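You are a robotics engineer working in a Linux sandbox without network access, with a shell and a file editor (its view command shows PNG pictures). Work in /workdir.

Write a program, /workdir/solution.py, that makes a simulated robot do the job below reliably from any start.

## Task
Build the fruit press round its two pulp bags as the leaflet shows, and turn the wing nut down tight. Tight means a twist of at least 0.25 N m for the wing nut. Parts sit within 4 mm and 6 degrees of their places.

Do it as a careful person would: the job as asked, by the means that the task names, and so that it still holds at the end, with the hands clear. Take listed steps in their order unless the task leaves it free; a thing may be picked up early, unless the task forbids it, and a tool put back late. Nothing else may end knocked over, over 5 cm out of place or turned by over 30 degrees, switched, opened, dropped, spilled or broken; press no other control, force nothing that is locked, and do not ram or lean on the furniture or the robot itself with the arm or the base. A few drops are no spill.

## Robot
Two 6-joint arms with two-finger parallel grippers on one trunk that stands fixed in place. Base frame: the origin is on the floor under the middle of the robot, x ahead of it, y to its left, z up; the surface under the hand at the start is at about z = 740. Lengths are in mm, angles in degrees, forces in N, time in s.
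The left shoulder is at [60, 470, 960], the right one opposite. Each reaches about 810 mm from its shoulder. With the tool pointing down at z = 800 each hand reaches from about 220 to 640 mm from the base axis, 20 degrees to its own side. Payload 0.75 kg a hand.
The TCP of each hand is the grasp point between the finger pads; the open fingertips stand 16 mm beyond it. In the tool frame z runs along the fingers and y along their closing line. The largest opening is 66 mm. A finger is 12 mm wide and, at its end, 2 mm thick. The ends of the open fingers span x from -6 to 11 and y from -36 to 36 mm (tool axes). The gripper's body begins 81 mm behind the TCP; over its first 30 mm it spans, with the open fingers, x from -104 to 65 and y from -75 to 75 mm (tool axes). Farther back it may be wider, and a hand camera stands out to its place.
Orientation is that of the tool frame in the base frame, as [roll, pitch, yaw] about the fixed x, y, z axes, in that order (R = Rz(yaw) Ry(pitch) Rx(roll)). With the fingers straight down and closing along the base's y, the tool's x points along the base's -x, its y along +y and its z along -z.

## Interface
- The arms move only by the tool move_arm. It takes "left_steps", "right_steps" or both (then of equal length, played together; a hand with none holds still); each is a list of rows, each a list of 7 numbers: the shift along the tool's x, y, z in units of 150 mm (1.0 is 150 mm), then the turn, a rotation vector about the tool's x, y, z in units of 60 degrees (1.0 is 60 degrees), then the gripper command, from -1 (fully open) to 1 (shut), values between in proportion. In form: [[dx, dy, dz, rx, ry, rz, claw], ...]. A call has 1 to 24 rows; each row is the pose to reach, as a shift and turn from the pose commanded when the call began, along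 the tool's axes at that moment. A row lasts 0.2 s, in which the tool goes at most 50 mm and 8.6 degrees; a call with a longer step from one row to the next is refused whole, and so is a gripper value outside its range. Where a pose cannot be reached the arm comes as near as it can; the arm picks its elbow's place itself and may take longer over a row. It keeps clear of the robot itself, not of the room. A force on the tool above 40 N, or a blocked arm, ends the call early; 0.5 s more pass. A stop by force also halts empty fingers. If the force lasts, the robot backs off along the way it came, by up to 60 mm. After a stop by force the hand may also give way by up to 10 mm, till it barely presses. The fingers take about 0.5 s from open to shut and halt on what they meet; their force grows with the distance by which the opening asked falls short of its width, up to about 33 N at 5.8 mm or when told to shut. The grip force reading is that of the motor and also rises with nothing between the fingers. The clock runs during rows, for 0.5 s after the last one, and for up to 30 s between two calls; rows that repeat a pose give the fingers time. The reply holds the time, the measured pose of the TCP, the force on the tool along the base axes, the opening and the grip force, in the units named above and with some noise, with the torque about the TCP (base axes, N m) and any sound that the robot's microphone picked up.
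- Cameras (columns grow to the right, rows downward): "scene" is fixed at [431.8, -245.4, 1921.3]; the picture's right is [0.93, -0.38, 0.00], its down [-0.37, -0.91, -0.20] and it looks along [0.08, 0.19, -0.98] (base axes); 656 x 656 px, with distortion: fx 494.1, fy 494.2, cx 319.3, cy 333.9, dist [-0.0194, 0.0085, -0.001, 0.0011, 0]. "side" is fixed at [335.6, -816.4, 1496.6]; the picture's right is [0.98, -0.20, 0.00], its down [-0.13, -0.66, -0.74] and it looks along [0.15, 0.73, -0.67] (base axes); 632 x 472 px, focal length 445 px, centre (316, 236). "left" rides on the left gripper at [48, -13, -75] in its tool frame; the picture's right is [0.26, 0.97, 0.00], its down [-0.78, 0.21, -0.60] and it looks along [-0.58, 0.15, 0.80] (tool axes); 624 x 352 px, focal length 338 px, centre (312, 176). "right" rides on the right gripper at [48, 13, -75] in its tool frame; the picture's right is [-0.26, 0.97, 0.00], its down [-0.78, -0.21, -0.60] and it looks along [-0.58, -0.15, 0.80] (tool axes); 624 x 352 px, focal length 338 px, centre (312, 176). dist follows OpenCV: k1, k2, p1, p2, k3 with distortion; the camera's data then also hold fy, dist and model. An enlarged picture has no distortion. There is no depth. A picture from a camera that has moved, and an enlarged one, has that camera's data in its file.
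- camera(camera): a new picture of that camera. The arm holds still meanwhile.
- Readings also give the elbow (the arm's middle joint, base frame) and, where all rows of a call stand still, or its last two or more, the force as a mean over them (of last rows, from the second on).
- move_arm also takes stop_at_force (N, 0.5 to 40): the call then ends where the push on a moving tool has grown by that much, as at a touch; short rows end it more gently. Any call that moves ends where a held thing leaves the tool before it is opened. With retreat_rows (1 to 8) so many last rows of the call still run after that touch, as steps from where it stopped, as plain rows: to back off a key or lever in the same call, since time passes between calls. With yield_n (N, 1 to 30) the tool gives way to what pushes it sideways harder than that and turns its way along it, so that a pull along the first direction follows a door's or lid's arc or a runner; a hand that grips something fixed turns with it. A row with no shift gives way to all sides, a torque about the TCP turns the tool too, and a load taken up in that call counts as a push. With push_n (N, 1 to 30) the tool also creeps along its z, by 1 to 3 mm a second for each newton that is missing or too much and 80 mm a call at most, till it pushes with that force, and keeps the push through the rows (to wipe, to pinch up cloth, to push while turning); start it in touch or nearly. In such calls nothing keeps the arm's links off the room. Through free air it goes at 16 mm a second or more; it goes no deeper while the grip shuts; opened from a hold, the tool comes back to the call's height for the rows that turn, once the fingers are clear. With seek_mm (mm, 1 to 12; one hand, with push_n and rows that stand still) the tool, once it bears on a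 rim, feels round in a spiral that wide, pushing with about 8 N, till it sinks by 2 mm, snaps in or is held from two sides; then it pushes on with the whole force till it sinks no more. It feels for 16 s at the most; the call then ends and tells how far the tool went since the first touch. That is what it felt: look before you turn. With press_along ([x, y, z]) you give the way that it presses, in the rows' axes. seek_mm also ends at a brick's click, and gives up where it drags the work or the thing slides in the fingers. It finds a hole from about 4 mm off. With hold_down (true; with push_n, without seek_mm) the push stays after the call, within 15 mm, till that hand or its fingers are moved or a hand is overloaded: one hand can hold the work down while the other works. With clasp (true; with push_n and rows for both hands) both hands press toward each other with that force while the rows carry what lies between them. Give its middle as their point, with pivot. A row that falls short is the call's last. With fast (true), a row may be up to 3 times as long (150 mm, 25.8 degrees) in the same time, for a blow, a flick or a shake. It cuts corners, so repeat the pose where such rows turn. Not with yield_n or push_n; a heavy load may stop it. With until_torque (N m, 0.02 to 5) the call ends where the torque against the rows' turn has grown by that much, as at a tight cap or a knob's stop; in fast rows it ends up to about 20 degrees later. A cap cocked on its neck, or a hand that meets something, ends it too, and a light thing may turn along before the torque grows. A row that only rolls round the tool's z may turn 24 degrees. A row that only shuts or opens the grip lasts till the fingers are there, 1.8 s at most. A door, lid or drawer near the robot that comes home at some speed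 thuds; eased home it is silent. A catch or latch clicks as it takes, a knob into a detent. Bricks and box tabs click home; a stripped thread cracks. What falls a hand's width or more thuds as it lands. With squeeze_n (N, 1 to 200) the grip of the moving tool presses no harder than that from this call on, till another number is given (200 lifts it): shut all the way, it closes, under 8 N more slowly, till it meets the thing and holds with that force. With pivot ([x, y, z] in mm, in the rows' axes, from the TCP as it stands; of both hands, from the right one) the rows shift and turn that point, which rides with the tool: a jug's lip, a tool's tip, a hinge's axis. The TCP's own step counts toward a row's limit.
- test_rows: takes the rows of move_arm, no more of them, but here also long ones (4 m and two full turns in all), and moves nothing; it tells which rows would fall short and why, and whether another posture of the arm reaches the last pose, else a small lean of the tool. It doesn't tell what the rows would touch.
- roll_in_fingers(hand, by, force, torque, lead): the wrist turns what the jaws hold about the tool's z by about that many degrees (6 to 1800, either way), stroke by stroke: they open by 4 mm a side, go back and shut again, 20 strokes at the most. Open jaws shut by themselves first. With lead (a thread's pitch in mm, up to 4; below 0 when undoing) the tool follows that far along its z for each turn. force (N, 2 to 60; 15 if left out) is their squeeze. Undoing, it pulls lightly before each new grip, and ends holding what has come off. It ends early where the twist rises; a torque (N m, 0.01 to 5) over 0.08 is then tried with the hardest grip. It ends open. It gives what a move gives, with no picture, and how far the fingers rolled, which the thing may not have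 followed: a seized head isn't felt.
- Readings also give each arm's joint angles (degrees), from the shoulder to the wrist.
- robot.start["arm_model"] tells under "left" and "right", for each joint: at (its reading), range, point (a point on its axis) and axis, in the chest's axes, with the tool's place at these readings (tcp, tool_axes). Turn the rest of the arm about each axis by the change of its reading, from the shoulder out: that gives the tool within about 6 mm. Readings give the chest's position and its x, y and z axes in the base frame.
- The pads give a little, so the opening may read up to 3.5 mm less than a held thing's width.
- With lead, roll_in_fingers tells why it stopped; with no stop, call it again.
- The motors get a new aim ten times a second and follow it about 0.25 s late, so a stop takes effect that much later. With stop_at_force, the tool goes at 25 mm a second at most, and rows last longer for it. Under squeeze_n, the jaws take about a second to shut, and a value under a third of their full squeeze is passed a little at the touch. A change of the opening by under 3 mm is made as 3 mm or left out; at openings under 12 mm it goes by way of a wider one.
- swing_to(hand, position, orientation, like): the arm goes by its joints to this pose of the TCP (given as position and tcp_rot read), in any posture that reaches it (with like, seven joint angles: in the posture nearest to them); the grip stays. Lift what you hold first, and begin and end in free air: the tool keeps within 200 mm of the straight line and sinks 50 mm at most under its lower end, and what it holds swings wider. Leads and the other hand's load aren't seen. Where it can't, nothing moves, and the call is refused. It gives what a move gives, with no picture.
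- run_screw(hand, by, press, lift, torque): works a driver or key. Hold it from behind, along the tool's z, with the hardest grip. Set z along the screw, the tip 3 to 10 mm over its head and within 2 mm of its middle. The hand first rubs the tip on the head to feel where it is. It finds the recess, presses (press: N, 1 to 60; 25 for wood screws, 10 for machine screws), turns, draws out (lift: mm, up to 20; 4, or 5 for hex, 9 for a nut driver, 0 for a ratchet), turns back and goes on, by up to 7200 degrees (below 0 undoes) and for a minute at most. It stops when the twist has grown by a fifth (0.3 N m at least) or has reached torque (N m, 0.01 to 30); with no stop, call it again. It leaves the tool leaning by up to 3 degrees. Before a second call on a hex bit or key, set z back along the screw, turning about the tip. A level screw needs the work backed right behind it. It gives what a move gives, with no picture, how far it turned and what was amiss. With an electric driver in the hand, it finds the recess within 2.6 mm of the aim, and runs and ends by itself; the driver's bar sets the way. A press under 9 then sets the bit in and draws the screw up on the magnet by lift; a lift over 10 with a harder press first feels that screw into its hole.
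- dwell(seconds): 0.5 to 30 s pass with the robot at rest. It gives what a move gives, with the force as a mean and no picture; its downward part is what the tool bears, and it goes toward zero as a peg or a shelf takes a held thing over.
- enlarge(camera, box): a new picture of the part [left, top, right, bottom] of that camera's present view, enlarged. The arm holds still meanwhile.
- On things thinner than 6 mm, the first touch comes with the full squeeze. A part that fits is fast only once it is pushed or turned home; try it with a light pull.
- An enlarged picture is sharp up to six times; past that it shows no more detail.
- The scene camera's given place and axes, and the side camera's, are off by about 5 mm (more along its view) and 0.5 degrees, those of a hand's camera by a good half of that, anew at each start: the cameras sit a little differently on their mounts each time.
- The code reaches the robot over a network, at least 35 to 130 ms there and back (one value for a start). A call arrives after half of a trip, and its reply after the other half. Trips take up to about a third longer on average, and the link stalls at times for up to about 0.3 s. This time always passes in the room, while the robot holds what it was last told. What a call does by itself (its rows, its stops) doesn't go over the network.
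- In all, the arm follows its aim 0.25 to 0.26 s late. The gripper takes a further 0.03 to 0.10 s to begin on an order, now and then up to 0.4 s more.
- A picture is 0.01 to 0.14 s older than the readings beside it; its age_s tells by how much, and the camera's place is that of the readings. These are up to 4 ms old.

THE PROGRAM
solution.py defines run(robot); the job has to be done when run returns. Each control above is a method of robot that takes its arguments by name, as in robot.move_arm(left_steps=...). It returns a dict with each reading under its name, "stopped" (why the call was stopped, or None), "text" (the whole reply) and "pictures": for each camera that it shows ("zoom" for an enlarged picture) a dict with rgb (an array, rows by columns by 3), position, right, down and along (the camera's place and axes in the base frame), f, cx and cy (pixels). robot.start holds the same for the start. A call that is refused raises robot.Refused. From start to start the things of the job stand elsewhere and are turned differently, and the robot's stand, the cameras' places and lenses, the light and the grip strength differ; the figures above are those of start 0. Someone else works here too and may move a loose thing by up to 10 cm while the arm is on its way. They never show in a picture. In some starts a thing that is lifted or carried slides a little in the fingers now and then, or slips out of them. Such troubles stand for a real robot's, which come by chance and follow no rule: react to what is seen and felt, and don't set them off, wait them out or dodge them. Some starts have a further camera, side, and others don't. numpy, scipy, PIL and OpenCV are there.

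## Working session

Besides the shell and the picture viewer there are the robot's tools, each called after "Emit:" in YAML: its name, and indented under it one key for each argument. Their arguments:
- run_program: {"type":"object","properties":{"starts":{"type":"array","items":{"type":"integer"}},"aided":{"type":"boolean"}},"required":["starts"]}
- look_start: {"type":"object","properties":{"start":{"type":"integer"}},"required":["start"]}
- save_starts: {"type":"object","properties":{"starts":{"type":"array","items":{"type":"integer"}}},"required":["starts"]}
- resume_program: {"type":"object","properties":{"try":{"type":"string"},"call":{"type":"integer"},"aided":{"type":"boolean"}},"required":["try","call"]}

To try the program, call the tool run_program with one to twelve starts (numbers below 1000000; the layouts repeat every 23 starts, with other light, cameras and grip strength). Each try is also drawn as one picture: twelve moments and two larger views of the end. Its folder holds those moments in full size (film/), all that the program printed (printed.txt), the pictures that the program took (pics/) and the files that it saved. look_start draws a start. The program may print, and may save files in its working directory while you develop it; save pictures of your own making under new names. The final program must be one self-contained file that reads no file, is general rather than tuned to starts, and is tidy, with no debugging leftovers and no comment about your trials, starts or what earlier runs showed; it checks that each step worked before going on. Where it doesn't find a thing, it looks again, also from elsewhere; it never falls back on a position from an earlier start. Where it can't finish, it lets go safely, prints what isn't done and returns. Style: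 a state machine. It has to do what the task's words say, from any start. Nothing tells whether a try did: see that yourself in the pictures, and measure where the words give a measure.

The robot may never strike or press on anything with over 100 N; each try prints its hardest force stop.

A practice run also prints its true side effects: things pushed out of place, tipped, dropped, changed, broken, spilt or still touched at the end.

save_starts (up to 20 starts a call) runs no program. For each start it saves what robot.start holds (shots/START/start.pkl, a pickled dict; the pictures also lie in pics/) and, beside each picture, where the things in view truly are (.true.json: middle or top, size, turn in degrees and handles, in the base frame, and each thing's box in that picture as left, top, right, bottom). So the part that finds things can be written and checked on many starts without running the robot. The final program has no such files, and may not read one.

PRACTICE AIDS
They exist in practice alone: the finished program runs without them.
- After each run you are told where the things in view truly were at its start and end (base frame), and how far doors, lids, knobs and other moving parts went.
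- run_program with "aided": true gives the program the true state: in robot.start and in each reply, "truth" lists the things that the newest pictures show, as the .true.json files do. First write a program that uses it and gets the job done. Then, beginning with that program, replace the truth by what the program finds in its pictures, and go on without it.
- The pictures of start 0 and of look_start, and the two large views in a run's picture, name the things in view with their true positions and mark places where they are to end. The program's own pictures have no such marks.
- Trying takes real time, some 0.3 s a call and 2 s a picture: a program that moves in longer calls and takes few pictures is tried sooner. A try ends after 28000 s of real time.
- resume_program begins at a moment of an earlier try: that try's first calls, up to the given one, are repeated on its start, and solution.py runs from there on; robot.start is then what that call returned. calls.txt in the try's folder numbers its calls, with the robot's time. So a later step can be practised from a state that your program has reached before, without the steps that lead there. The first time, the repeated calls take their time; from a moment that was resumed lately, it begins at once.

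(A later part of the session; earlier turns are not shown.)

```bash
cd /workdir && cat src/50_planner.py
```

```text
# ---------------------------------------------------------------- planning moves

# How far each finger stands off a part before taking it from the bench or the other hand, and after letting it go.
STAND_OFF, RECEIVING, LET_GO = 5.0, 8.0, 2.5
# What it costs if the other hand, or the same one, has to take a part anew.
PASSING, RETAKING = 5.0, 11.0
# Changes of the joints that raise the hand, and that draw it in toward the shoulder.
LIFT, FOLD = np.array([[0, -1.0, 0, 0, 0, 0], [0, -0.9, 1.6, 0, -0.7, 0]])


def comfort(q):
    """Zero for an easy posture, less near a straight elbow or wrist or a joint's end, -inf for none."""
    elbow, wrist = q[..., 2], np.abs(q[..., 4])
    spare = np.minimum(q - LOWEST, HIGHEST - q).min(-1)
    strain = np.maximum(45 - elbow, 0) / 7 + np.maximum(30 - wrist, 0) / 5 + np.maximum(15 - spare, 0) / 5
    return np.where((spare > 5) & (wrist > 12), -strain, -np.inf)


def postures(arm, tools):
    """The joint angles along short tool paths (path, stop) in both wrist postures, and each path's comfort."""
    q = arm.calibration.joints(tools)
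    return q, np.where((np.abs(np.diff(q, axis=1)) > 50).any((1, 3)), -np.inf, comfort(q).min(1))


def hand_room(tools, openings, obstacles, most=5.0):
    """How far a gripper is from the obstacles; its fingertips may brush the ground."""
    points = hand_points(tools, openings)
    ground = GROUND.gap(points, HAND_BALLS[:, 3], most).min(-1)
    return np.minimum(obstacles.gap(points, HAND_BALLS[:, 3], most).min(-1), 4 + 2 * ground)


def appraise(arm, tools, openings, obstacles):
    """A score for each short tool path (path, stop), with the joint angles at its first stop."""
    q, ease = postures(arm, tools)
    ease = ease - 0.002 * np.abs(np.nan_to_num(q[:, 0] - arm.q)).max(-1)
    openings, room = np.broadcast_to(openings, tools.shape[:2]), np.where(np.isfinite(ease).any(1), 5.0, 0.0)
    for stop in range(tools.shape[1]):
        live = room > 0
        room[live] = np.minimum(room[live], hand_room(tools[live, stop], openings[live, stop], obstacles))
    return np.where(room > 0, ease.max(1) + room, -np.inf), q[np.arange(len(q)), 0, ease.argmax(1)]


def ranked(scores, most):
    """The indices of the best finite scores."""
    order = np.argsort(-scores)[:most]
    return order[np.isfinite(scores[order])]


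class Way:
    """A way out of a tight spot: two shifts from it, and the joint angles at the spot and after each shift."""

    def __init__(self, shifts, q, score):
        self.shifts, self.q, self.score = shifts, q, score

    def outward(self, tool):
        return shift(self.shifts) @ tool


def way_out(arm, tool, q, opening, obstacles, liked, load=None, fit=lambda shifts: True):
    """The roomiest Way from a tool pose whose shifts are fit, in one of the liked directions if they are free;
    None if there is none."""
    posture, obstacles = int(q[4] < 0), obstacles + GROUND
    points, radii = hand_points(tool, opening), HAND_BALLS[:, 3]
    if load:
        points = np.vstack([points, apply(tool @ load.pose, load.kind.dots)])
        radii = np.append(radii, np.zeros(len(load.kind.dots)))
    sunk = np.minimum(obstacles.gap(points, radii, 0), 0)
    first_choice = [[35 * way, 70 * way] for way in unit(liked)]
    others = [[50 * way, 115 * way] for way in unit([*liked, *(AROUND[::2] + 3 * Z)])]
    others += [[35 * way, 70 * way] for way in unit([*(AROUND + 0.3 * Z), *(AROUND + 1.3 * Z)])]
    others += [[far * way + 2 * Z, (far + 10) * way + 56 * Z] for far in (28, 65) for way in AROUND]
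    for shifts in (np.array(first_choice), np.array(others)):
        first, last = shifts[:, :1], shifts[:, 1:]
        stops = np.hstack([first * [[0.15], [0.4], [0.7], [1]], first + (last - first) * [[0.3], [0.65], [1]]])
        angles, ease = postures(arm, shift(np.hstack([0 * first, stops])) @ tool)
        live = np.nonzero(np.isfinite(ease[:, posture]))[0]
        for stop in (1, 3):
            live = live[(obstacles.gap(points + stops[live, stop, None], radii, 0) - sunk).min(-1) > -1]
        gaps = (obstacles.gap(points + stops[live][:, :, None], radii, 25) - sunk).min(-1)
        wanted = 1 + 0.3 * np.linalg.norm(stops[live], axis=2)
        scores = 4 * (np.minimum(gaps / wanted, 1).mean(1) - 1) + 0.3 * ease[live, posture] - 0.2 * live / len(shifts)
        for i in ranked(np.where((gaps.min(1) > -1) & (gaps[:, -1] > 12), scores, -np.inf), 10):
            if fit(shifts[live[i]]):
                return Way(shifts[live[i]], angles[live[i], [0, 4, 7], posture], scores[i])
    return None


def passable(arm, corners, obstacles):
    """Whether the arm stays clear between postures; near the ends it may be as close as it is there."""
    q = np.vstack([np.linspace(a, b, int(np.abs(b - a).max() / 3) + 2) for a, b in zip(corners, corners[1:])])
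    room = arm.room(q, obstacles)
    along = np.append(0, np.cumsum(np.abs(np.diff(q, axis=0)) @ [8, 8, 6, 2, 3, 1]))
    needed = [end - 2 + 0.08 * np.maximum(far - 150, 0) for end, far in ((room[0], along), (room[-1], along[-1] - along))]
    return ((room >= np.minimum(26, np.minimum(*needed))).all() and ((q > LOWEST) & (q < HIGHEST)).all()
            and outreach(q).min() >= min(65, outreach(q[0]), outreach(q[-1])))


def clearings(arm, q, obstacles):
    """Postures near q, with more room, that the arm reaches without coming closer to anything."""
    steps = np.random.default_rng(0).normal(size=(90, 6)) * [7, 6, 9, 9, 9, 9] + 9 * LIFT
    room = arm.room(q + steps[:, None] * np.linspace(0, 1, 6)[:, None], obstacles, 60)
    return q + steps[ranked(np.where(room.min(1) > np.minimum(room[:, 0] - 2, 26), room.mean(1), -np.inf), 4)]


def hazard(arm, corners):
    """What is at stake if the load falls between postures: the more, the longer it is high up or off the mat."""
    q = np.vstack([np.linspace(a, b, 8) for a, b in zip(corners, corners[1:])])
    places = (arm.calibration.tool(q) @ arm.load.pose)[:, :3, 3]
    harm = places[:, 2] - MAT + 3 * (MAT_COLUMN.distance(places, 300) + 40).clip(0)
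    return harm[1:] @ np.linalg.norm(np.diff(places, axis=0), axis=1)


def route(arm, goal, obstacles):
    """Postures through which the arm can swing to the readings goal; None if none are found."""
    start, middle, random = arm.q, (arm.q + goal) / 2, np.random.default_rng(0)
    simple = [[], *([q + up * LIFT] for up in (8, 16, 28) for q in (start, goal, middle)),
              *([start + a * LIFT, goal + b * LIFT] for a, b in ((8, 8), (16, 16), (6, 20), (20, 6), (28, 28)))]
    if arm.load:
        simple += [[q + up * LIFT + near * FOLD, *last] for q in (start, middle) for up in (0, 7, 14) for near in (12, 25)
                   for last in ([], [goal + 7 * LIFT])]
        simple.sort(key=lambda vias: hazard(arm, [start, *vias, goal]))

    def detours():
        yield from simple
        ends = list(itertools.product(clearings(arm, start, obstacles), clearings(arm, goal, obstacles)))
        yield from ends
        for scatter in (0, 1, 1, 1):
            yield from ([a, middle + 25 * LIFT + scatter * random.normal(size=6) * [18, 12, 18, 25, 25, 25], b] for a, b in ends)

    return next(([*vias, goal] for vias in detours()
                 if all(abs(q[4]) > 12 for q in vias) and passable(arm, [start, *vias, goal], obstacles)), None)


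def viewpoint(arm, eyes, target, worth, obstacles, upright=0.0):
    """The readings for the best place of the arm's camera to look at a target. worth rates the eyes;
    upright is the merit of a picture in which tall things show between the fingers."""
    along = unit(target - eyes)
    right = unit(np.cross(along, Z + 0.01 * X))
    cameras = pose(np.stack([right, np.cross(along, right), along], -1), eyes)
    rolls = np.arange(0, 360, 20)
    q = arm.calibration.joints(cameras[:, None] @ turn(Z, rolls) @ inv(arm.calibration.mount))
    scores = comfort(q) - 0.01 * np.abs(np.nan_to_num(q - arm.q)).max(-1) - 2 * (q[..., 2] < 36)
    scores += upright * np.abs(heading(rolls)[:, :1])
    for eye, usable in enumerate(np.isfinite(scores).any((1, 2))):
        scores[eye] += worth(eyes[eye]) if usable else 0
    best = q.reshape(-1, 6)[ranked(scores.ravel(), 400)]
    for some in np.array_split(best, 10):
        for q in some[arm.room(some, obstacles + GROUND) > 24]:
            return q
    return None


# ---------------------------------------------------------------- planning grasps

class Grasps:
    """The tool's poses in a part's frame that take hold of it: poses[twin, grasp], with widths and merits."""

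    def __init__(self, kind):
        def frame(axis, middle):
            across = unit(np.cross(axis, np.roll(axis, 1)))
            return pose(np.column_stack([across, axis, np.cross(across, axis)]), middle)

        rows = [(frame(axis, middle) @ turn(Y, lean) @ turn(Z, flip) @ shift(-PAD - shallow * Z), width, merit - shallow / 2)
                for axis, middle, width, merit in kind.pinches
                for lean in range(0, 360, kind.lean) for flip in (0, 180) for shallow in (0, 3)]
        poses, widths, merits = map(np.array, zip(*rows))
        key = np.einsum("tgij,ij->tg", kind.twins[:, None] @ poses, np.sqrt(np.arange(2, 18)).reshape(4, 4)).min(0)
        keep = np.isin(np.arange(len(key)), np.unique(key.round(4), return_index=True)[1])
        keep &= kind.solids.gap(hand_points(poses, widths + 2 * STAND_OFF), HAND_BALLS[:, 3], 1).min(1) > 0
        keep &= kind.solids.distance(hand_points(poses, widths), 1).min(1) > -1.5
        if kind is BOARD:
            # Pinched off its middle, a board is a wedge, which fingers that lie along it do not hold.
            keep &= (np.abs(poses[:, 1] @ [*PAD, 1]) < 12) | (np.abs(poses[:, 0, 1]) < 0.9) | (np.abs(poses[:, 1, 2]) < 0.8)
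        self.poses, self.widths, self.merits = kind.twins[:, None] @ poses[keep], widths[keep], merits[keep]

    @staticmethod
    @functools.cache
    def of(kind):
        return Grasps(kind)


class Job:
    """A place for a part: any of some goals. entry: how high above it the part is still free. drops: the
    heights above it at which the part may be let go, with their merits. play: how far off it may be aimed."""

    def __init__(self, kind, goals, entry, drops, play):
        self.kind, self.goals, self.entry, self.drops, self.play = kind, goals.reshape(-1, 4, 4), entry, drops, play

    def at(self, T):
        return Job(self.kind, T @ self.goals, self.entry, self.drops, self.play)

    @property
    def middle(self):
        return self.goals[0, :3, 3]

    @property
    def poised(self):
        return self.entry + 4

    def appraise(self, arm, tools, widths, drop, obstacles):
        """Scores and joint angles for the tool poses that hold the part at a goal, letting go at the height drop."""
        heights = [drop, drop, self.poised, (drop + self.poised) / 2][:3 + (self.poised - drop > 40)]
        openings = np.reshape(widths, (-1, 1)) + 2 * LET_GO * (np.arange(len(heights)) == 0)
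        return appraise(arm, shift(np.outer(heights, Z)) @ tools[:, None], openings, obstacles)

    def values(self, arm, obstacles):
        """How good each of the kind's grasps is for this job."""
        grasps = Grasps.of(self.kind)
        tools = (self.goals[:, None, None] @ grasps.poses).reshape(-1, 4, 4)
        widths, values = np.resize(grasps.widths, len(tools)), np.full(len(tools), -np.inf)
        for drop, merit in self.drops:
            left = values < merit + 3
            values[left] = np.maximum(values[left], self.appraise(arm, tools[left], widths[left], drop, obstacles)[0] + merit)
        return values.reshape(-1, len(grasps.widths)).max(0) + grasps.merits


class Taking:
    """How an arm takes a part: the tool in the part's frame as it comes (approach) and once the jaws have
    squared the part (grasp), the opening before and the width after, and the way in. taker is the arm
    that is to take the part anew before it goes into the press, if any."""

    def __init__(self, arm, part, approach, grasp, opening, width, q, score, taker=None):
        self.arm, self.part, self.approach, self.grasp = arm, part, approach, grasp
        self.opening, self.width, self.q, self.score, self.taker = opening, width, q, score, taker
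        self.way = None

    @property
    def tool(self):
        return self.part.pose @ self.approach

    @property
    def skew(self):
        return np.linalg.norm(twist(inv(self.grasp) @ self.approach)[3:])

    def find_way(self, obstacles):
        """Plans a way in on which the hand's camera has the part in view."""
        def in_view(shifts):
            return min(self.arm.sight(tool, self.opening, self.part, obstacles) for tool in shift(shifts) @ self.tool) >= 10

        self.way = way_out(self.arm, self.tool, self.q, self.opening, obstacles + self.part.solids, backward(self.tool),
                           fit=in_view)
        return self.way is not None


class Putting:
    """How an arm sets a part down: the goal, the height of letting go, and the ways in and out."""

    def __init__(self, goal, drop, way_in, way_back, score):
        self.goal, self.drop, self.way_in, self.way_back, self.score = goal, drop, way_in, way_back, score
        self.sweep = [*way_in.q, *way_back.q]


def pointing(azimuths, pitch, flip):
    """Tool orientations that point inward from some azimuths, pitched down, with the closing line level."""
    return turn(Z, azimuths) @ turn(Y, -90 - pitch) @ turn(Z, flip)


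def backward(tool):
    """The directions in which open fingers best come and go; the first keeps the work in the camera's view."""
    return [0.35 * tool[:3, 0] - tool[:3, 2], -tool[:3, 2], Z]


def plan_putting(arm, load, width, job, obstacles):
    """The best Putting for a load as it is held; None if there is none."""
    goals, options = (job.goals[:, None] @ load.kind.twins).reshape(-1, 4, 4), []
    for drop, merit in job.drops:
        scores, q = job.appraise(arm, goals @ inv(load.pose), width, drop, obstacles)
        options += [(scores[i] + merit, goals[i], drop, q[i]) for i in ranked(scores, 3)]
    for score, goal, drop, q in sorted(options, key=lambda option: -option[0])[:5]:
        low, high = shift([drop * Z, job.poised * Z]) @ goal @ inv(load.pose)
        way_in = way_out(arm, high, q, width, obstacles, [Z], load)
        way_back = way_in and way_out(arm, low, q, width + 2 * LET_GO, obstacles + load.kind.solids.at(goal), backward(low))
        if way_back:
            return Putting(goal, drop, way_in, way_back, score + way_in.score)
    return None


def laying(arm, kind, rest, obstacles):
    """A Job that lays a part on any free spot of the mat, as in the pose rest."""
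    spots = np.array(list(itertools.product(range(-170, 70, 45), SIDE[arm.hand] * np.arange(150, 400, 45), [0])))
    goals = (shift(spots)[:, None] @ turn(Z, np.arange(0, 360, 30)) @ rest).reshape(-1, 4, 4)
    points = apply(goals, kind.outline)
    room = np.where(GROUND.distance(points * [1, 1, 0] + (MAT - 1) * Z, 1).max(1) < 0, obstacles.distance(points).min(1), 0)
    return Job(kind, goals[np.argsort(-room)[:max(12, min(120, (room > 25).sum()))]], 8, [(0, 0), (4, -2), (8, -6)], 3.0)


def over_mat(arm, ys, zs):
    """Spots between the robot and the press from which a part would fall onto the mat; ys are from the robot's middle."""
    trunk = apply(arm.calibration.base, 330 * X[None])[0]
    return np.array(list(itertools.product(max(trunk[0], -185) + np.array([0, 45]), trunk[1] + np.array(ys), zs)))


def plan_passing(giver, load, width, taker, values, obstacles):
    """Where a giver holds its load for the taker (readings), and the taker's Taking; None if there is no way."""
    grasps = Grasps.of(load.kind)
    twin, index = np.nonzero(np.broadcast_to(values > values.max() - 6, grasps.poses.shape[:2]))
    tools, openings = load.pose @ grasps.poses[twin, index], grasps.widths[index] + 2 * RECEIVING
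    hand, room = finger_solids(width + 2 * STAND_OFF) + HAND_SOLID, np.full(len(tools), 8.0)
    for back, away in ((0, 0), (25, 0), (0, 25), (60, 0), (0, 60)):
        live = room > 2
        points = hand_points(shift(away * Z) @ tools[live] @ shift(-back * Z), openings[live])
        room[live] = np.minimum(room[live], hand.gap(points, HAND_BALLS[:, 3], 8).min(1))
    worth = np.where(room > 2, values[index] + 0.6 * room - 2 * tools[:, 2, 2], -np.inf)

    spots = over_mat(giver, (-70, 0, 70), (920, 1000))
    turns = (turn(Z, -SIDE[giver.hand] * np.arange(-20, 141, 20))[:, None, None]
             @ turn(Y, np.arange(60, 181, 20))[:, None] @ turn(Z, np.arange(0, 360, 30))).reshape(-1, 4, 4)
    holds = shift(np.resize(spots, (len(turns) + 1, 3))[np.random.default_rng(0).permutation(len(turns))]) @ turns
    holds = holds @ shift(-load.middle)
    q_giver, ease = postures(giver, holds[:, None] @ shift([0 * Z, -60 * Z]))
    ease = ease - 0.006 * np.abs(np.nan_to_num(q_giver[:, 0] - giver.q)).max(-1)
    good = ranked(ease.max(1), len(holds))
    good = good[(hand_room(holds[good], width, obstacles, 25) > 24)
                & (obstacles.distance(apply(holds[good] @ load.pose, load.kind.outline), 30).min(1) > 25)]
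    holds, q_giver, ease = holds[good], q_giver[good, 0, ease[good].argmax(1)], ease[good].max(1)

    for i in ranked(worth, 40)[::4]:
        scores, q_taker = appraise(taker, holds[:, None] @ tools[i] @ shift([0 * Z, -60 * Z]), openings[i], obstacles.grown(15))
        scores = scores + ease - 0.002 * holds[:, 2, 3]
        for k in ranked(scores, 3):
            grasp = grasps.poses[twin[i], index[i]]
            taking = Taking(taker, Part(load.kind, holds[k] @ load.pose), grasp, grasp, openings[i],
                            grasps.widths[index[i]], q_taker[k], values[index[i]])
            if taking.find_way(obstacles + giver.solids(q_giver[k], width)):
                return q_giver[k], taking
    return None


def plan_lending(giver, load, width, taker, values, obstacles):
    """A passing after which the giver can take the part back with a grasp of good value; None if there is none."""
    passing = plan_passing(giver, load, width, taker, Grasps.of(load.kind).merits, obstacles)
    lent = passing and Part(load.kind, inv(passing[1].grasp))
    return passing if passing and plan_passing(taker, lent, passing[1].width, giver, values, obstacles) else None


def plan_showing(arm, obstacles):
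    """Two tool poses in free air in which the scene camera sees a load from the side, and the readings at the first."""
    spots = over_mat(arm, SIDE[arm.hand] * np.array([20, 120]), (1040, 1090))
    turns = turn(Z, -SIDE[arm.hand] * np.arange(0, 91, 30))[:, None, None] @ turn(Y, 100) @ turn(
        Z, np.array([(90, 40), (90, 140), (-90, -40), (-90, -140)]))
    paths = (shift(spots)[:, None, None, None] @ turns).reshape(-1, 2, 4, 4)
    scores, q = appraise(arm, paths, arm.opening, obstacles)
    scores = scores + obstacles.distance(paths[:, 0, :3, 3], 130) / 10
    if not np.isfinite(scores.max()):
        raise Trouble(f"the {arm.hand} arm has no room to show what it holds")
    return paths[scores.argmax()], q[scores.argmax()]


def fallen(part):
    """Whether a part is a bag that lies on its flat or its round side, where it is too wide for the jaws."""
    return part.kind is BAG and abs(part.pose[2, 2]) < 0.4 and abs(part.pose[2, 0]) > 0.75


def pinned(part, obstacles):
    """Whether something lies on a part or stands over it."""
    points = apply(part.pose, part.kind.dots)
    sunk = np.minimum(obstacles.distance(points, 0), 0)
    return (obstacles.distance(points + 9 * Z, 0) - sunk).min() < -2


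def pick_options(arm, part, obstacles, yaw, lean, stand_off):
    """For each grasp of a part, the best way to come at it: score, tool pose, twin, opening and joint angles.

    The hand comes turned about the vertical by yaw, and leaning toward its shoulder by lean.
    """
    grasps, skew = Grasps.of(part.kind), np.hypot(yaw, lean)
    tools = part.pose @ grasps.poses
    if skew:
        outward = part.middle - arm.shoulder
        pinches = tools @ shift(PAD)
        pinches[..., :3, :3] = rot(lean * unit(np.cross(outward, Z))) @ rot(yaw * Z) @ pinches[..., :3, :3]
        tools, obstacles = pinches @ shift(-PAD), obstacles + part.solids
    openings = np.minimum(grasps.widths + 2 * stand_off + 0.5 * skew, FULL_OPENING)
    scores, q = appraise(arm, tools.reshape(-1, 1, 4, 4) @ shift([0 * Z, -25 * Z]),
                         np.tile(openings, len(tools))[:, None], obstacles)
    scores = scores.reshape(tools.shape[:2])
    best = scores.argmax(0), np.arange(len(openings))
    return (scores[best] - 0.12 * abs(yaw) - 0.2 * abs(lean), tools[best], grasps.poses[best],
            openings, q.reshape(tools.shape[:2] + (6,))[best])


SQUARE = [(0, 0, STAND_OFF)]
ASKEW = [(0, 0, 3)] + [(yaw, lean, 3) for yaw in (0, -13, 13, -26, 26) for lean in (0, 12, 24, -12, -24) if yaw or lean]


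def likeness(tools, others):
    """How many of the other tool poses are much like each of the tools."""
    return sum((np.linalg.norm(tools[..., :3, 3] - T[:3, 3], axis=-1) < 20) & (np.abs(tools[..., :3, 1] @ T[:3, 1]) > 0.9)
               & (tools[..., :3, 2] @ T[:3, 2] > 0.95) for T in others)


def plan_picking(arms, parts, job, values, surroundings, failures, styles):
    """The best Taking of one of the parts that lets the job be done, if need be by way of the other hand
    or by taking the part anew with the same one.

    values[arm] rates the grasps for the job; surroundings(part) gives the obstacles without that part;
    failures are tool poses that did not work. Parts beside the press go first, while they can be got at.
    """
    grasps, options, best = Grasps.of(job.kind), [], max(value.max() for value in values.values())
    for part, (arm, other), style in itertools.product(parts, (arms, arms[::-1]), styles):
        if np.linalg.norm(part.middle - arm.shoulder) > 830 or fallen(part):
            continue
        obstacles = surroundings(part)
        scores, tools, squared, openings, q = pick_options(arm, part, obstacles, *style)
        beside = np.hypot(*part.middle[:2]) < 200 and part.middle[0] > -60
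        scores = scores + 12 * min(part.quality, 0.62) - 10 * pinned(part, obstacles) - 7 * likeness(tools, failures) + 6 * beside
        for taker, total in ((None, scores + values[arm]),
                             (other, scores + grasps.merits + values[other].max() - PASSING),
                             (arm, scores + grasps.merits + best - RETAKING)):
            options += [Taking(arm, part, inv(part.pose) @ tools[i], squared[i], openings[i], grasps.widths[i], q[i],
                               total[i], taker) for i in ranked(total, 18)[::3]]
    for taking in sorted(options, key=lambda taking: -taking.score)[:40]:
        arm, taker, obstacles = taking.arm, taking.taker, surroundings(taking.part)
        load = Part(job.kind, inv(taking.grasp))
        then = laying(arm, job.kind, job.kind.rests[0], obstacles) if taker is arm else job
        if (taking.find_way(obstacles)
                and way_out(arm, taking.tool, taking.q, taking.width, obstacles, [Z], Part(job.kind, inv(taking.approach)))
                and (plan_passing(arm, load, taking.width, taker, values[taker], obstacles) if taker not in (None, arm)
                     else plan_putting(arm, load, taking.width, then, obstacles))):
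            return taking
    return None


def plan_taking(*task):
    """A square Taking if there is a good one, else the better of that and a skewed one."""
    square = plan_picking(*task, SQUARE)
    if square and square.score > 3:
        return square
    return max(filter(None, (square, plan_picking(*task, ASKEW))), key=lambda taking: taking.score, default=None)
```

```bash
cd /workdir && cat src/20_kit.py src/25_parts.py src/55_leaflet.py; cat tmp/m_exp.py tmp/mk_exp.py
```

```text
# ---------------------------------------------------------------- the bench

TABLE, MAT, RACK, FLOOR, SPINDLE_TOP = 740.0, 752.0, 776.0, 818.0, 982.0
MAT_OUTLINE = oblong(330, 860) + [-50, 0]
SOCKETS = [oblong(39.4, 19.2) + [38.2 + x, 258.2 + y] for x in (-33, 33) for y in range(-92, 93, 46)]
PEG = circle(5.6, 12) + [-165.3, -155.3]

GROUND = Solids.box((-255, 600), (-590, 590), (TABLE - 40, TABLE)) + Solids.prism(MAT_OUTLINE, TABLE - 10, MAT)
MAT_COLUMN = Solids.prism(MAT_OUTLINE, 0, 2000)
RACK_SOLID = Solids.union(Solids.prism(outline, MAT - 10, RACK) for outline in SOCKETS) + Solids.prism(PEG, MAT - 10, MAT + 30)
BENCH = GROUND + RACK_SOLID
BENCH_EDGES = Edges.union([Edges.wall(MAT_OUTLINE, 0, MAT, "top", 16),
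                           *(Edges.wall(outline, 0, RACK, "top", 14) for outline in SOCKETS)])
OTHER_EDGES = Edges.union([Edges.wall(oblong(900, 1180) + [195, 0], 0, TABLE, "top", 30),
                           Edges.wall(MAT_OUTLINE, TABLE, MAT, "foot", 16), Edges.wall(PEG, MAT, MAT + 30),
                           *(Edges.wall(outline, MAT, RACK, "foot sides", 14) for outline in SOCKETS),
                           *(Edges.wall(oblong(31.4, 11.4)[::-1] + outline.mean(0), 0, RACK, "top", 14)
                             for outline in SOCKETS)])
# The counter beside the table and the leaflet's stand, with room for what lies on them.
FURNITURE = Solids.box((-300, 600), (-900, -600), (700, 830)) + Solids.box((370, 600), (-320, 320), (700, 1050))


# ---------------------------------------------------------------- the parts

class Kind:
    """A sort of part, in a frame about its middle whose z is up in the finished press.

    shape: its convex pieces and its visible edges. weight: in kg. tint: ranges of redness and yellowness
    next to wood. rests: the directions that may point up. twins: the turns that leave it as it is.
    pinches: where the jaws can take it, each as closing line, middle, width and merit; the fingers
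    may lean about the closing line by any multiple of lean. contrast: how clearly its edges show.
    """

    def __init__(self, name, count, shape, weight, tint, rests, twins, pinches, lean=10, contrast=1.0):
        self.name, self.count, self.weight, self.pinches = name, count, weight, pinches
        self.lean, self.contrast = lean, contrast
        self.tint, self.twins = np.array(tint), np.array(twins)
        pieces, self.edges = shape
        self.solids = Solids.union(map(Solids.hull, pieces))
        self.core = self.solids.grown(-0.8 if len(pieces) > 1 else -3.5)
        self.points, self.normals = skin(pieces, 240)
        self.corners = np.unique(np.concatenate(pieces), axis=0)
        self.outline = np.vstack([self.corners, self.edges.points[::max(1, len(self.edges) // 44)]])
        self.dots = np.vstack([self.outline, self.points[::2]])
        self.rests = [self.resting(unit(up)) for up in rests]

    def resting(self, up):
        """The pose in which the part lies on the mat with that side up."""
        R = Rotation.align_vectors([Z], [up])[0].as_matrix()
        return pose(R, (MAT - (self.corners @ up).min()) * Z)

    def matches(self, view, points):
        """Which of the points show this kind's colour in a view."""
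        tints = view.colours(points)[:, None, 1:] - view.wood
        return ((tints > self.tint[:, ::2]) & (tints < self.tint[:, 1::2])).all(2).any(1)


class Part:
    def __init__(self, kind, T, quality=1.0):
        self.kind, self.pose, self.quality = kind, T, quality

    @property
    def solids(self):
        return self.kind.solids.at(self.pose)

    @property
    def core(self):
        return self.kind.core.at(self.pose)

    @property
    def edges(self):
        return self.kind.edges.at(self.pose)

    @property
    def middle(self):
        return self.pose[:3, 3]

    @property
    def points(self):
        return apply(self.pose, np.vstack([self.kind.points, self.kind.edges.points]))


def bodies(parts):
    return Solids.union(part.solids for part in parts)


def spins(count, *flips):
    """The turns about z, and the half turns about other axes, that leave a shape as it is."""
    return [turn(Z, 360 * i / count) @ flip
            for flip in (np.eye(4), *(turn(axis, 180) for axis in flips)) for i in range(count)]


def plain(outline, height, rounding):
    """A prism; its rounded edges make it look smaller than it is."""
    piece = prism(outline, -height / 2, height / 2)
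    return [piece], Edges.hull(piece * (1 - np.asarray(rounding) / np.ptp(piece, axis=0)))


def bore(radius, low, high, count=12):
    return Edges.wall(circle(radius, count)[::-1], low, high, "top foot")


def base_shape():
    """The pan with its slotted ring and its spindle, in the world frame."""
    outer, inner = (circle(apothem / np.cos(np.radians(18)), 10) for apothem in (67.8, 52.6))
    spout = np.array([(-104, 16, 806), (-128.8, 8.1, 793.8), (-128.8, -8.1, 793.8), (-104, -16, 806)])
    pieces = [prism(circle(106, 14), 780, 809), prism(outer, 800, FLOOR), prism(circle(7.2, 12), FLOOR, SPINDLE_TOP),
              np.vstack([spout, spout * [1, 1, 0] + 785 * Z]),
              *(prism(circle(11, 8) + 92 * heading(a)[:2], MAT, 785) for a in (60, 180, 300))]
    return pieces, Edges.union([
        Edges.wall(outer, 0, FLOOR + 1, "top"), Edges.wall(inner, 0, FLOOR - 0.3, "top"),
        Edges.wall(circle(104, 64), 0, 809, "top", 12), Edges.wall(circle(99, 64)[::-1], 0, 809, "top", 12),
        Edges.wall(circle(7, 24), FLOOR + 10, SPINDLE_TOP - 4, "sides", 10),
        *(Edges.line(a, b, Z, normal, 6) for a, b, normal in zip(spout, spout[1:], (Y, -X, -Y)))])


def sleeve_shape():
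    return ring(8, 9.6, -40, 40, 8), Edges.wall(circle(9.4, 16), -40, 40, step=12) + bore(8, -40, 40, 16)


def hoop_shape():
    edges = Edges.wall(circle(71.6, 40), -9.5, 9.5, step=12) + bore(55.8, 5, 9.5, 40)
    return ring(55.8, 72, -9.5, 9.5, 20), edges


def plate_shape():
    pieces, edges = plain(oblong(72, 34), 12, (0.2, 0.2, 0.8))
    return pieces, edges + Edges.wall(circle(8.5, 12)[::-1], 0, 5.6, "top") + Edges.wall(circle(8.5, 12), -5.6, 0, "foot")


def nut_shape():
    wing = np.array([(x, s * y, z) for x, y, *zs in ((14, 7.2, -7.3, 12.6), (45, 4.9, 7.3, 23))
                     for z in zs for s in (1, -1)])
    pieces = [prism(circle(17, 14), -13, 13), wing, wing * [-1, -1, 1]]
    edges = Edges.union([Edges.wall(circle(17, 20), -13, 13), bore(7.5, -13, 13, 10), *map(Edges.hull, pieces[1:])])
    return pieces, edges[Solids.union(map(Solids.hull, pieces)).distance(edges.points) > -1]


def across_segment(radius, cut, zs):
    """Pinches from the flat to the round side of a segment; off its middle they squeeze it out."""
    ys = (0, 10, -10, 15, -15, 19, -19)
    widths = [np.sqrt(radius ** 2 - max(abs(y) - 5, 0) ** 2) - cut for y in ys]
    return [(X, ((width + cut - radius) / 2, y, z), width, -(y / 11) ** 2) for y, width in zip(ys, widths) for z in zs]


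WOOD, MIRROR = [(-0.25, 0.25, -0.14, 1)], [(-1, 0.2, -1, 1)]
RED, PULP, IRON = [(0.28, 2, -1, 1), (-0.2, 2, -1, -0.14)], [(-0.08, 0.7, -1, -0.14)], [(-1, 0.0, -1, -0.11)]

BASE = Kind("base", 1, base_shape(), 1.0, RED, [], spins(1), [])
SLEEVE = Kind("sleeve", 1, sleeve_shape(), 0.03, MIRROR, [Z, X], spins(18, X),
              [(X, (0, 0, z), 19, 0) for z in (0, 14, 24, 31)], 90, 0.78)
STAVE = Kind("stave", 10, plain(oblong(10, 30), 120, 1.05), 0.025, WOOD,
             [X, Z, Y, (1, 0, 1.1), (0, 1, 1.2), (1, 0.45, 0), (1, 0, 0.3)], spins(2, X),
             [(Y, (0, 0, z), 30, merit) for z, merit in ((0, 0), (25, 0), (42, 0), (52, 0), (55, -1))]
             + [(X, (0, y, z), 10, -y / 10) for y in (0, 8) for z in (0, 25, 42, 52)])
HOOP_WALL = 16.2
HOOP = Kind("hoop", 1, hoop_shape(), 0.12, RED, [Z], spins(24), [(X, (63.9, 0, 3), HOOP_WALL, 0)])
BAG = Kind("bag", 2, plain(segment(50.9, 11.9), 86, (0.7, 3.4, 5.6)), 0.15, PULP, [Z, X, -X, (-1, 0.2, 0), (-1, 0.45, 0)], spins(1, X),
           across_segment(50.9, 11.9, (0, 20, 31)), contrast=0.92)
BOARD = Kind("board", 2, plain(segment(51.7, 8.5), 22, (0.8, 1, 1.1)), 0.05, WOOD,
             [Z, (0.45, 0, 1), (-0.45, 0, 1), (0, 0.45, 1), (0, -0.45, 1)], spins(1, X),
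             across_segment(51.7, 8.5, (0, 4))
             + [(Z, (x, y, 0), 22, -1) for x, y in ((10, 0), (-11, 0), (-11, 36), (2, 25))])
BLOCK = Kind("block", 2, plain(oblong(22, 80), 24, 0.8), 0.03, WOOD, [Z, Y], spins(2, X),
             [(axis, y * Y + side * np.cross(axis, Y), width, -y / 30)
              for axis, width in ((X, 22), (Z, 24)) for y in (0, 18, 31) for side in (0, 4)])
PLATE = Kind("plate", 1, plate_shape(), 0.15, IRON, [Z], spins(2, X),
             [(Y, (x, 0, 0), 34, -x / 15) for x in (0, 14, 27)] + [(Z, (26, 0, 0), 12, -2)])
NUT = Kind("nut", 1, nut_shape(), 0.1, RED, [Z, Y, -Z, (0.4, 0, 1), (0, 0.4, 1)], spins(2),
           [(Y, (0, 0, z), 34, 0) for z in (-5, 0, 5)] + [(Y, (33, 0, 10), 12, -2), (Z, (0, 11, 0), 26, -1)])
KINDS = (HOOP, BAG, NUT, PLATE, BOARD, BLOCK, SLEEVE, STAVE)


# ---------------------------------------------------------------- the leaflet

def about_spindle(angle, radius, height):
    return turn(Z, angle) @ shift((radius, 0, height))


LEAFLET = [
    Job(SLEEVE, about_spindle(0, 0, 858), 164, [(3, 0), (25, -1.5), (50, -4)], 0.8),
    *(Job(STAVE, about_spindle(angle, 58.3, 852), 27, [(2, 0), (12, -1), (16, -3)], 0.7)
      for angle in (18, -18, 54, -54, 90, -90, 126, -126, 162, -162)),
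    Job(HOOP, about_spindle(0, 0, 907), 15, [(7, 0), (9, -1.5)], 0.8),
    *(Job(BAG, about_spindle(angle, 31.2, 861), 99, [(28, 0), (36, -1), (48, -3)], 1.0) for angle in (0, 180)),
    *(Job(BOARD, about_spindle(angle, 30.2, 915), 13, [(1, 0), (4, -1), (7, -2.5)], 0.8) for angle in (90, -90)),
    *(Job(BLOCK, about_spindle(angle, 21.5, 938), 3, [(0, 0)], 0.8) for angle in (0, 180)),
    Job(PLATE, about_spindle(0, 0, 956), 32, [(0, 0), (5, -1)], 0.8),
    Job(NUT, about_spindle(np.arange(0, 180, 30), 0, 987.2), 8, [(2, 0)], 0.6),
]
def main(b):
    D.cap=2500
    b.run()
import pickle,glob,numpy as np,os
T={}
for l in range(23):
    f=f'/workdir/tmp/hard{l}.pkl'
    if not os.path.exists(f): continue
    C=pickle.load(open(f,'rb'))
    if not C: continue
    j,L=C[0]
    hard=[P[:2,3].round().tolist() for n,P in L if n=='stave'] if j<=10 else []
    sig=[P[:2,3].round().tolist() for n,P in L if n in('board','block','plate')]
    T[l]=(sig,hard); print(l,[c[0] for c in C],hard)
T[19]=(T[19][0],[[0,189]])
open('/workdir/tmp/m_hard.py','w').write('TABLE_='+repr(T)+'''
def main(b):
    D.cap=800
    b.start(); b.survey(); c=b.cell
    mine=np.array([p.middle[:2] for p in c.loose if p.kind.name in('board','block','plate')])
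    l=min(TABLE_,key=lambda l:np.linalg.norm(np.array(TABLE_[l][0])[:,None]-mine,axis=2).min(1).mean())
    hard=np.array(TABLE_[l][1]).reshape(-1,2)
    staves=[p for p in c.loose if p.kind is STAVE]
    mark=[min(staves,key=lambda p:np.linalg.norm(p.middle[:2]-h)) for h in hard]
    bags=[p for p in c.loose if p.kind is BAG and fallen(p)]
    easy=[p.middle.copy() for p in c.loose if p not in mark and p not in bags and p.kind in(STAVE,BAG)]
    LOG('LAYOUT',l,[p.middle.round() for p in mark+bags])
    b.jobs=LEAFLET[12:12+len(bags)]+LEAFLET[1:1+len(mark)]
    b.jobs=LEAFLET[1:1+len(mark)]+LEAFLET[12:12+len(bags)]
    plan_for=b.plan_for
    def only(parts):
        parts=[p for p in parts if min(np.linalg.norm(p.middle-e) for e in easy)>14]
        return plan_for(parts) if parts else None
    b.plan_for=only
    b.crank=b.finish
    Builder.PATIENCE=9
    b.run(State.CHOOSE)
def _loose(r,b,cell,arm): LOG('WORK LOOSE',r,arm.held.middle)
wrap(globals(),'work_loose',_loose)
''')
```

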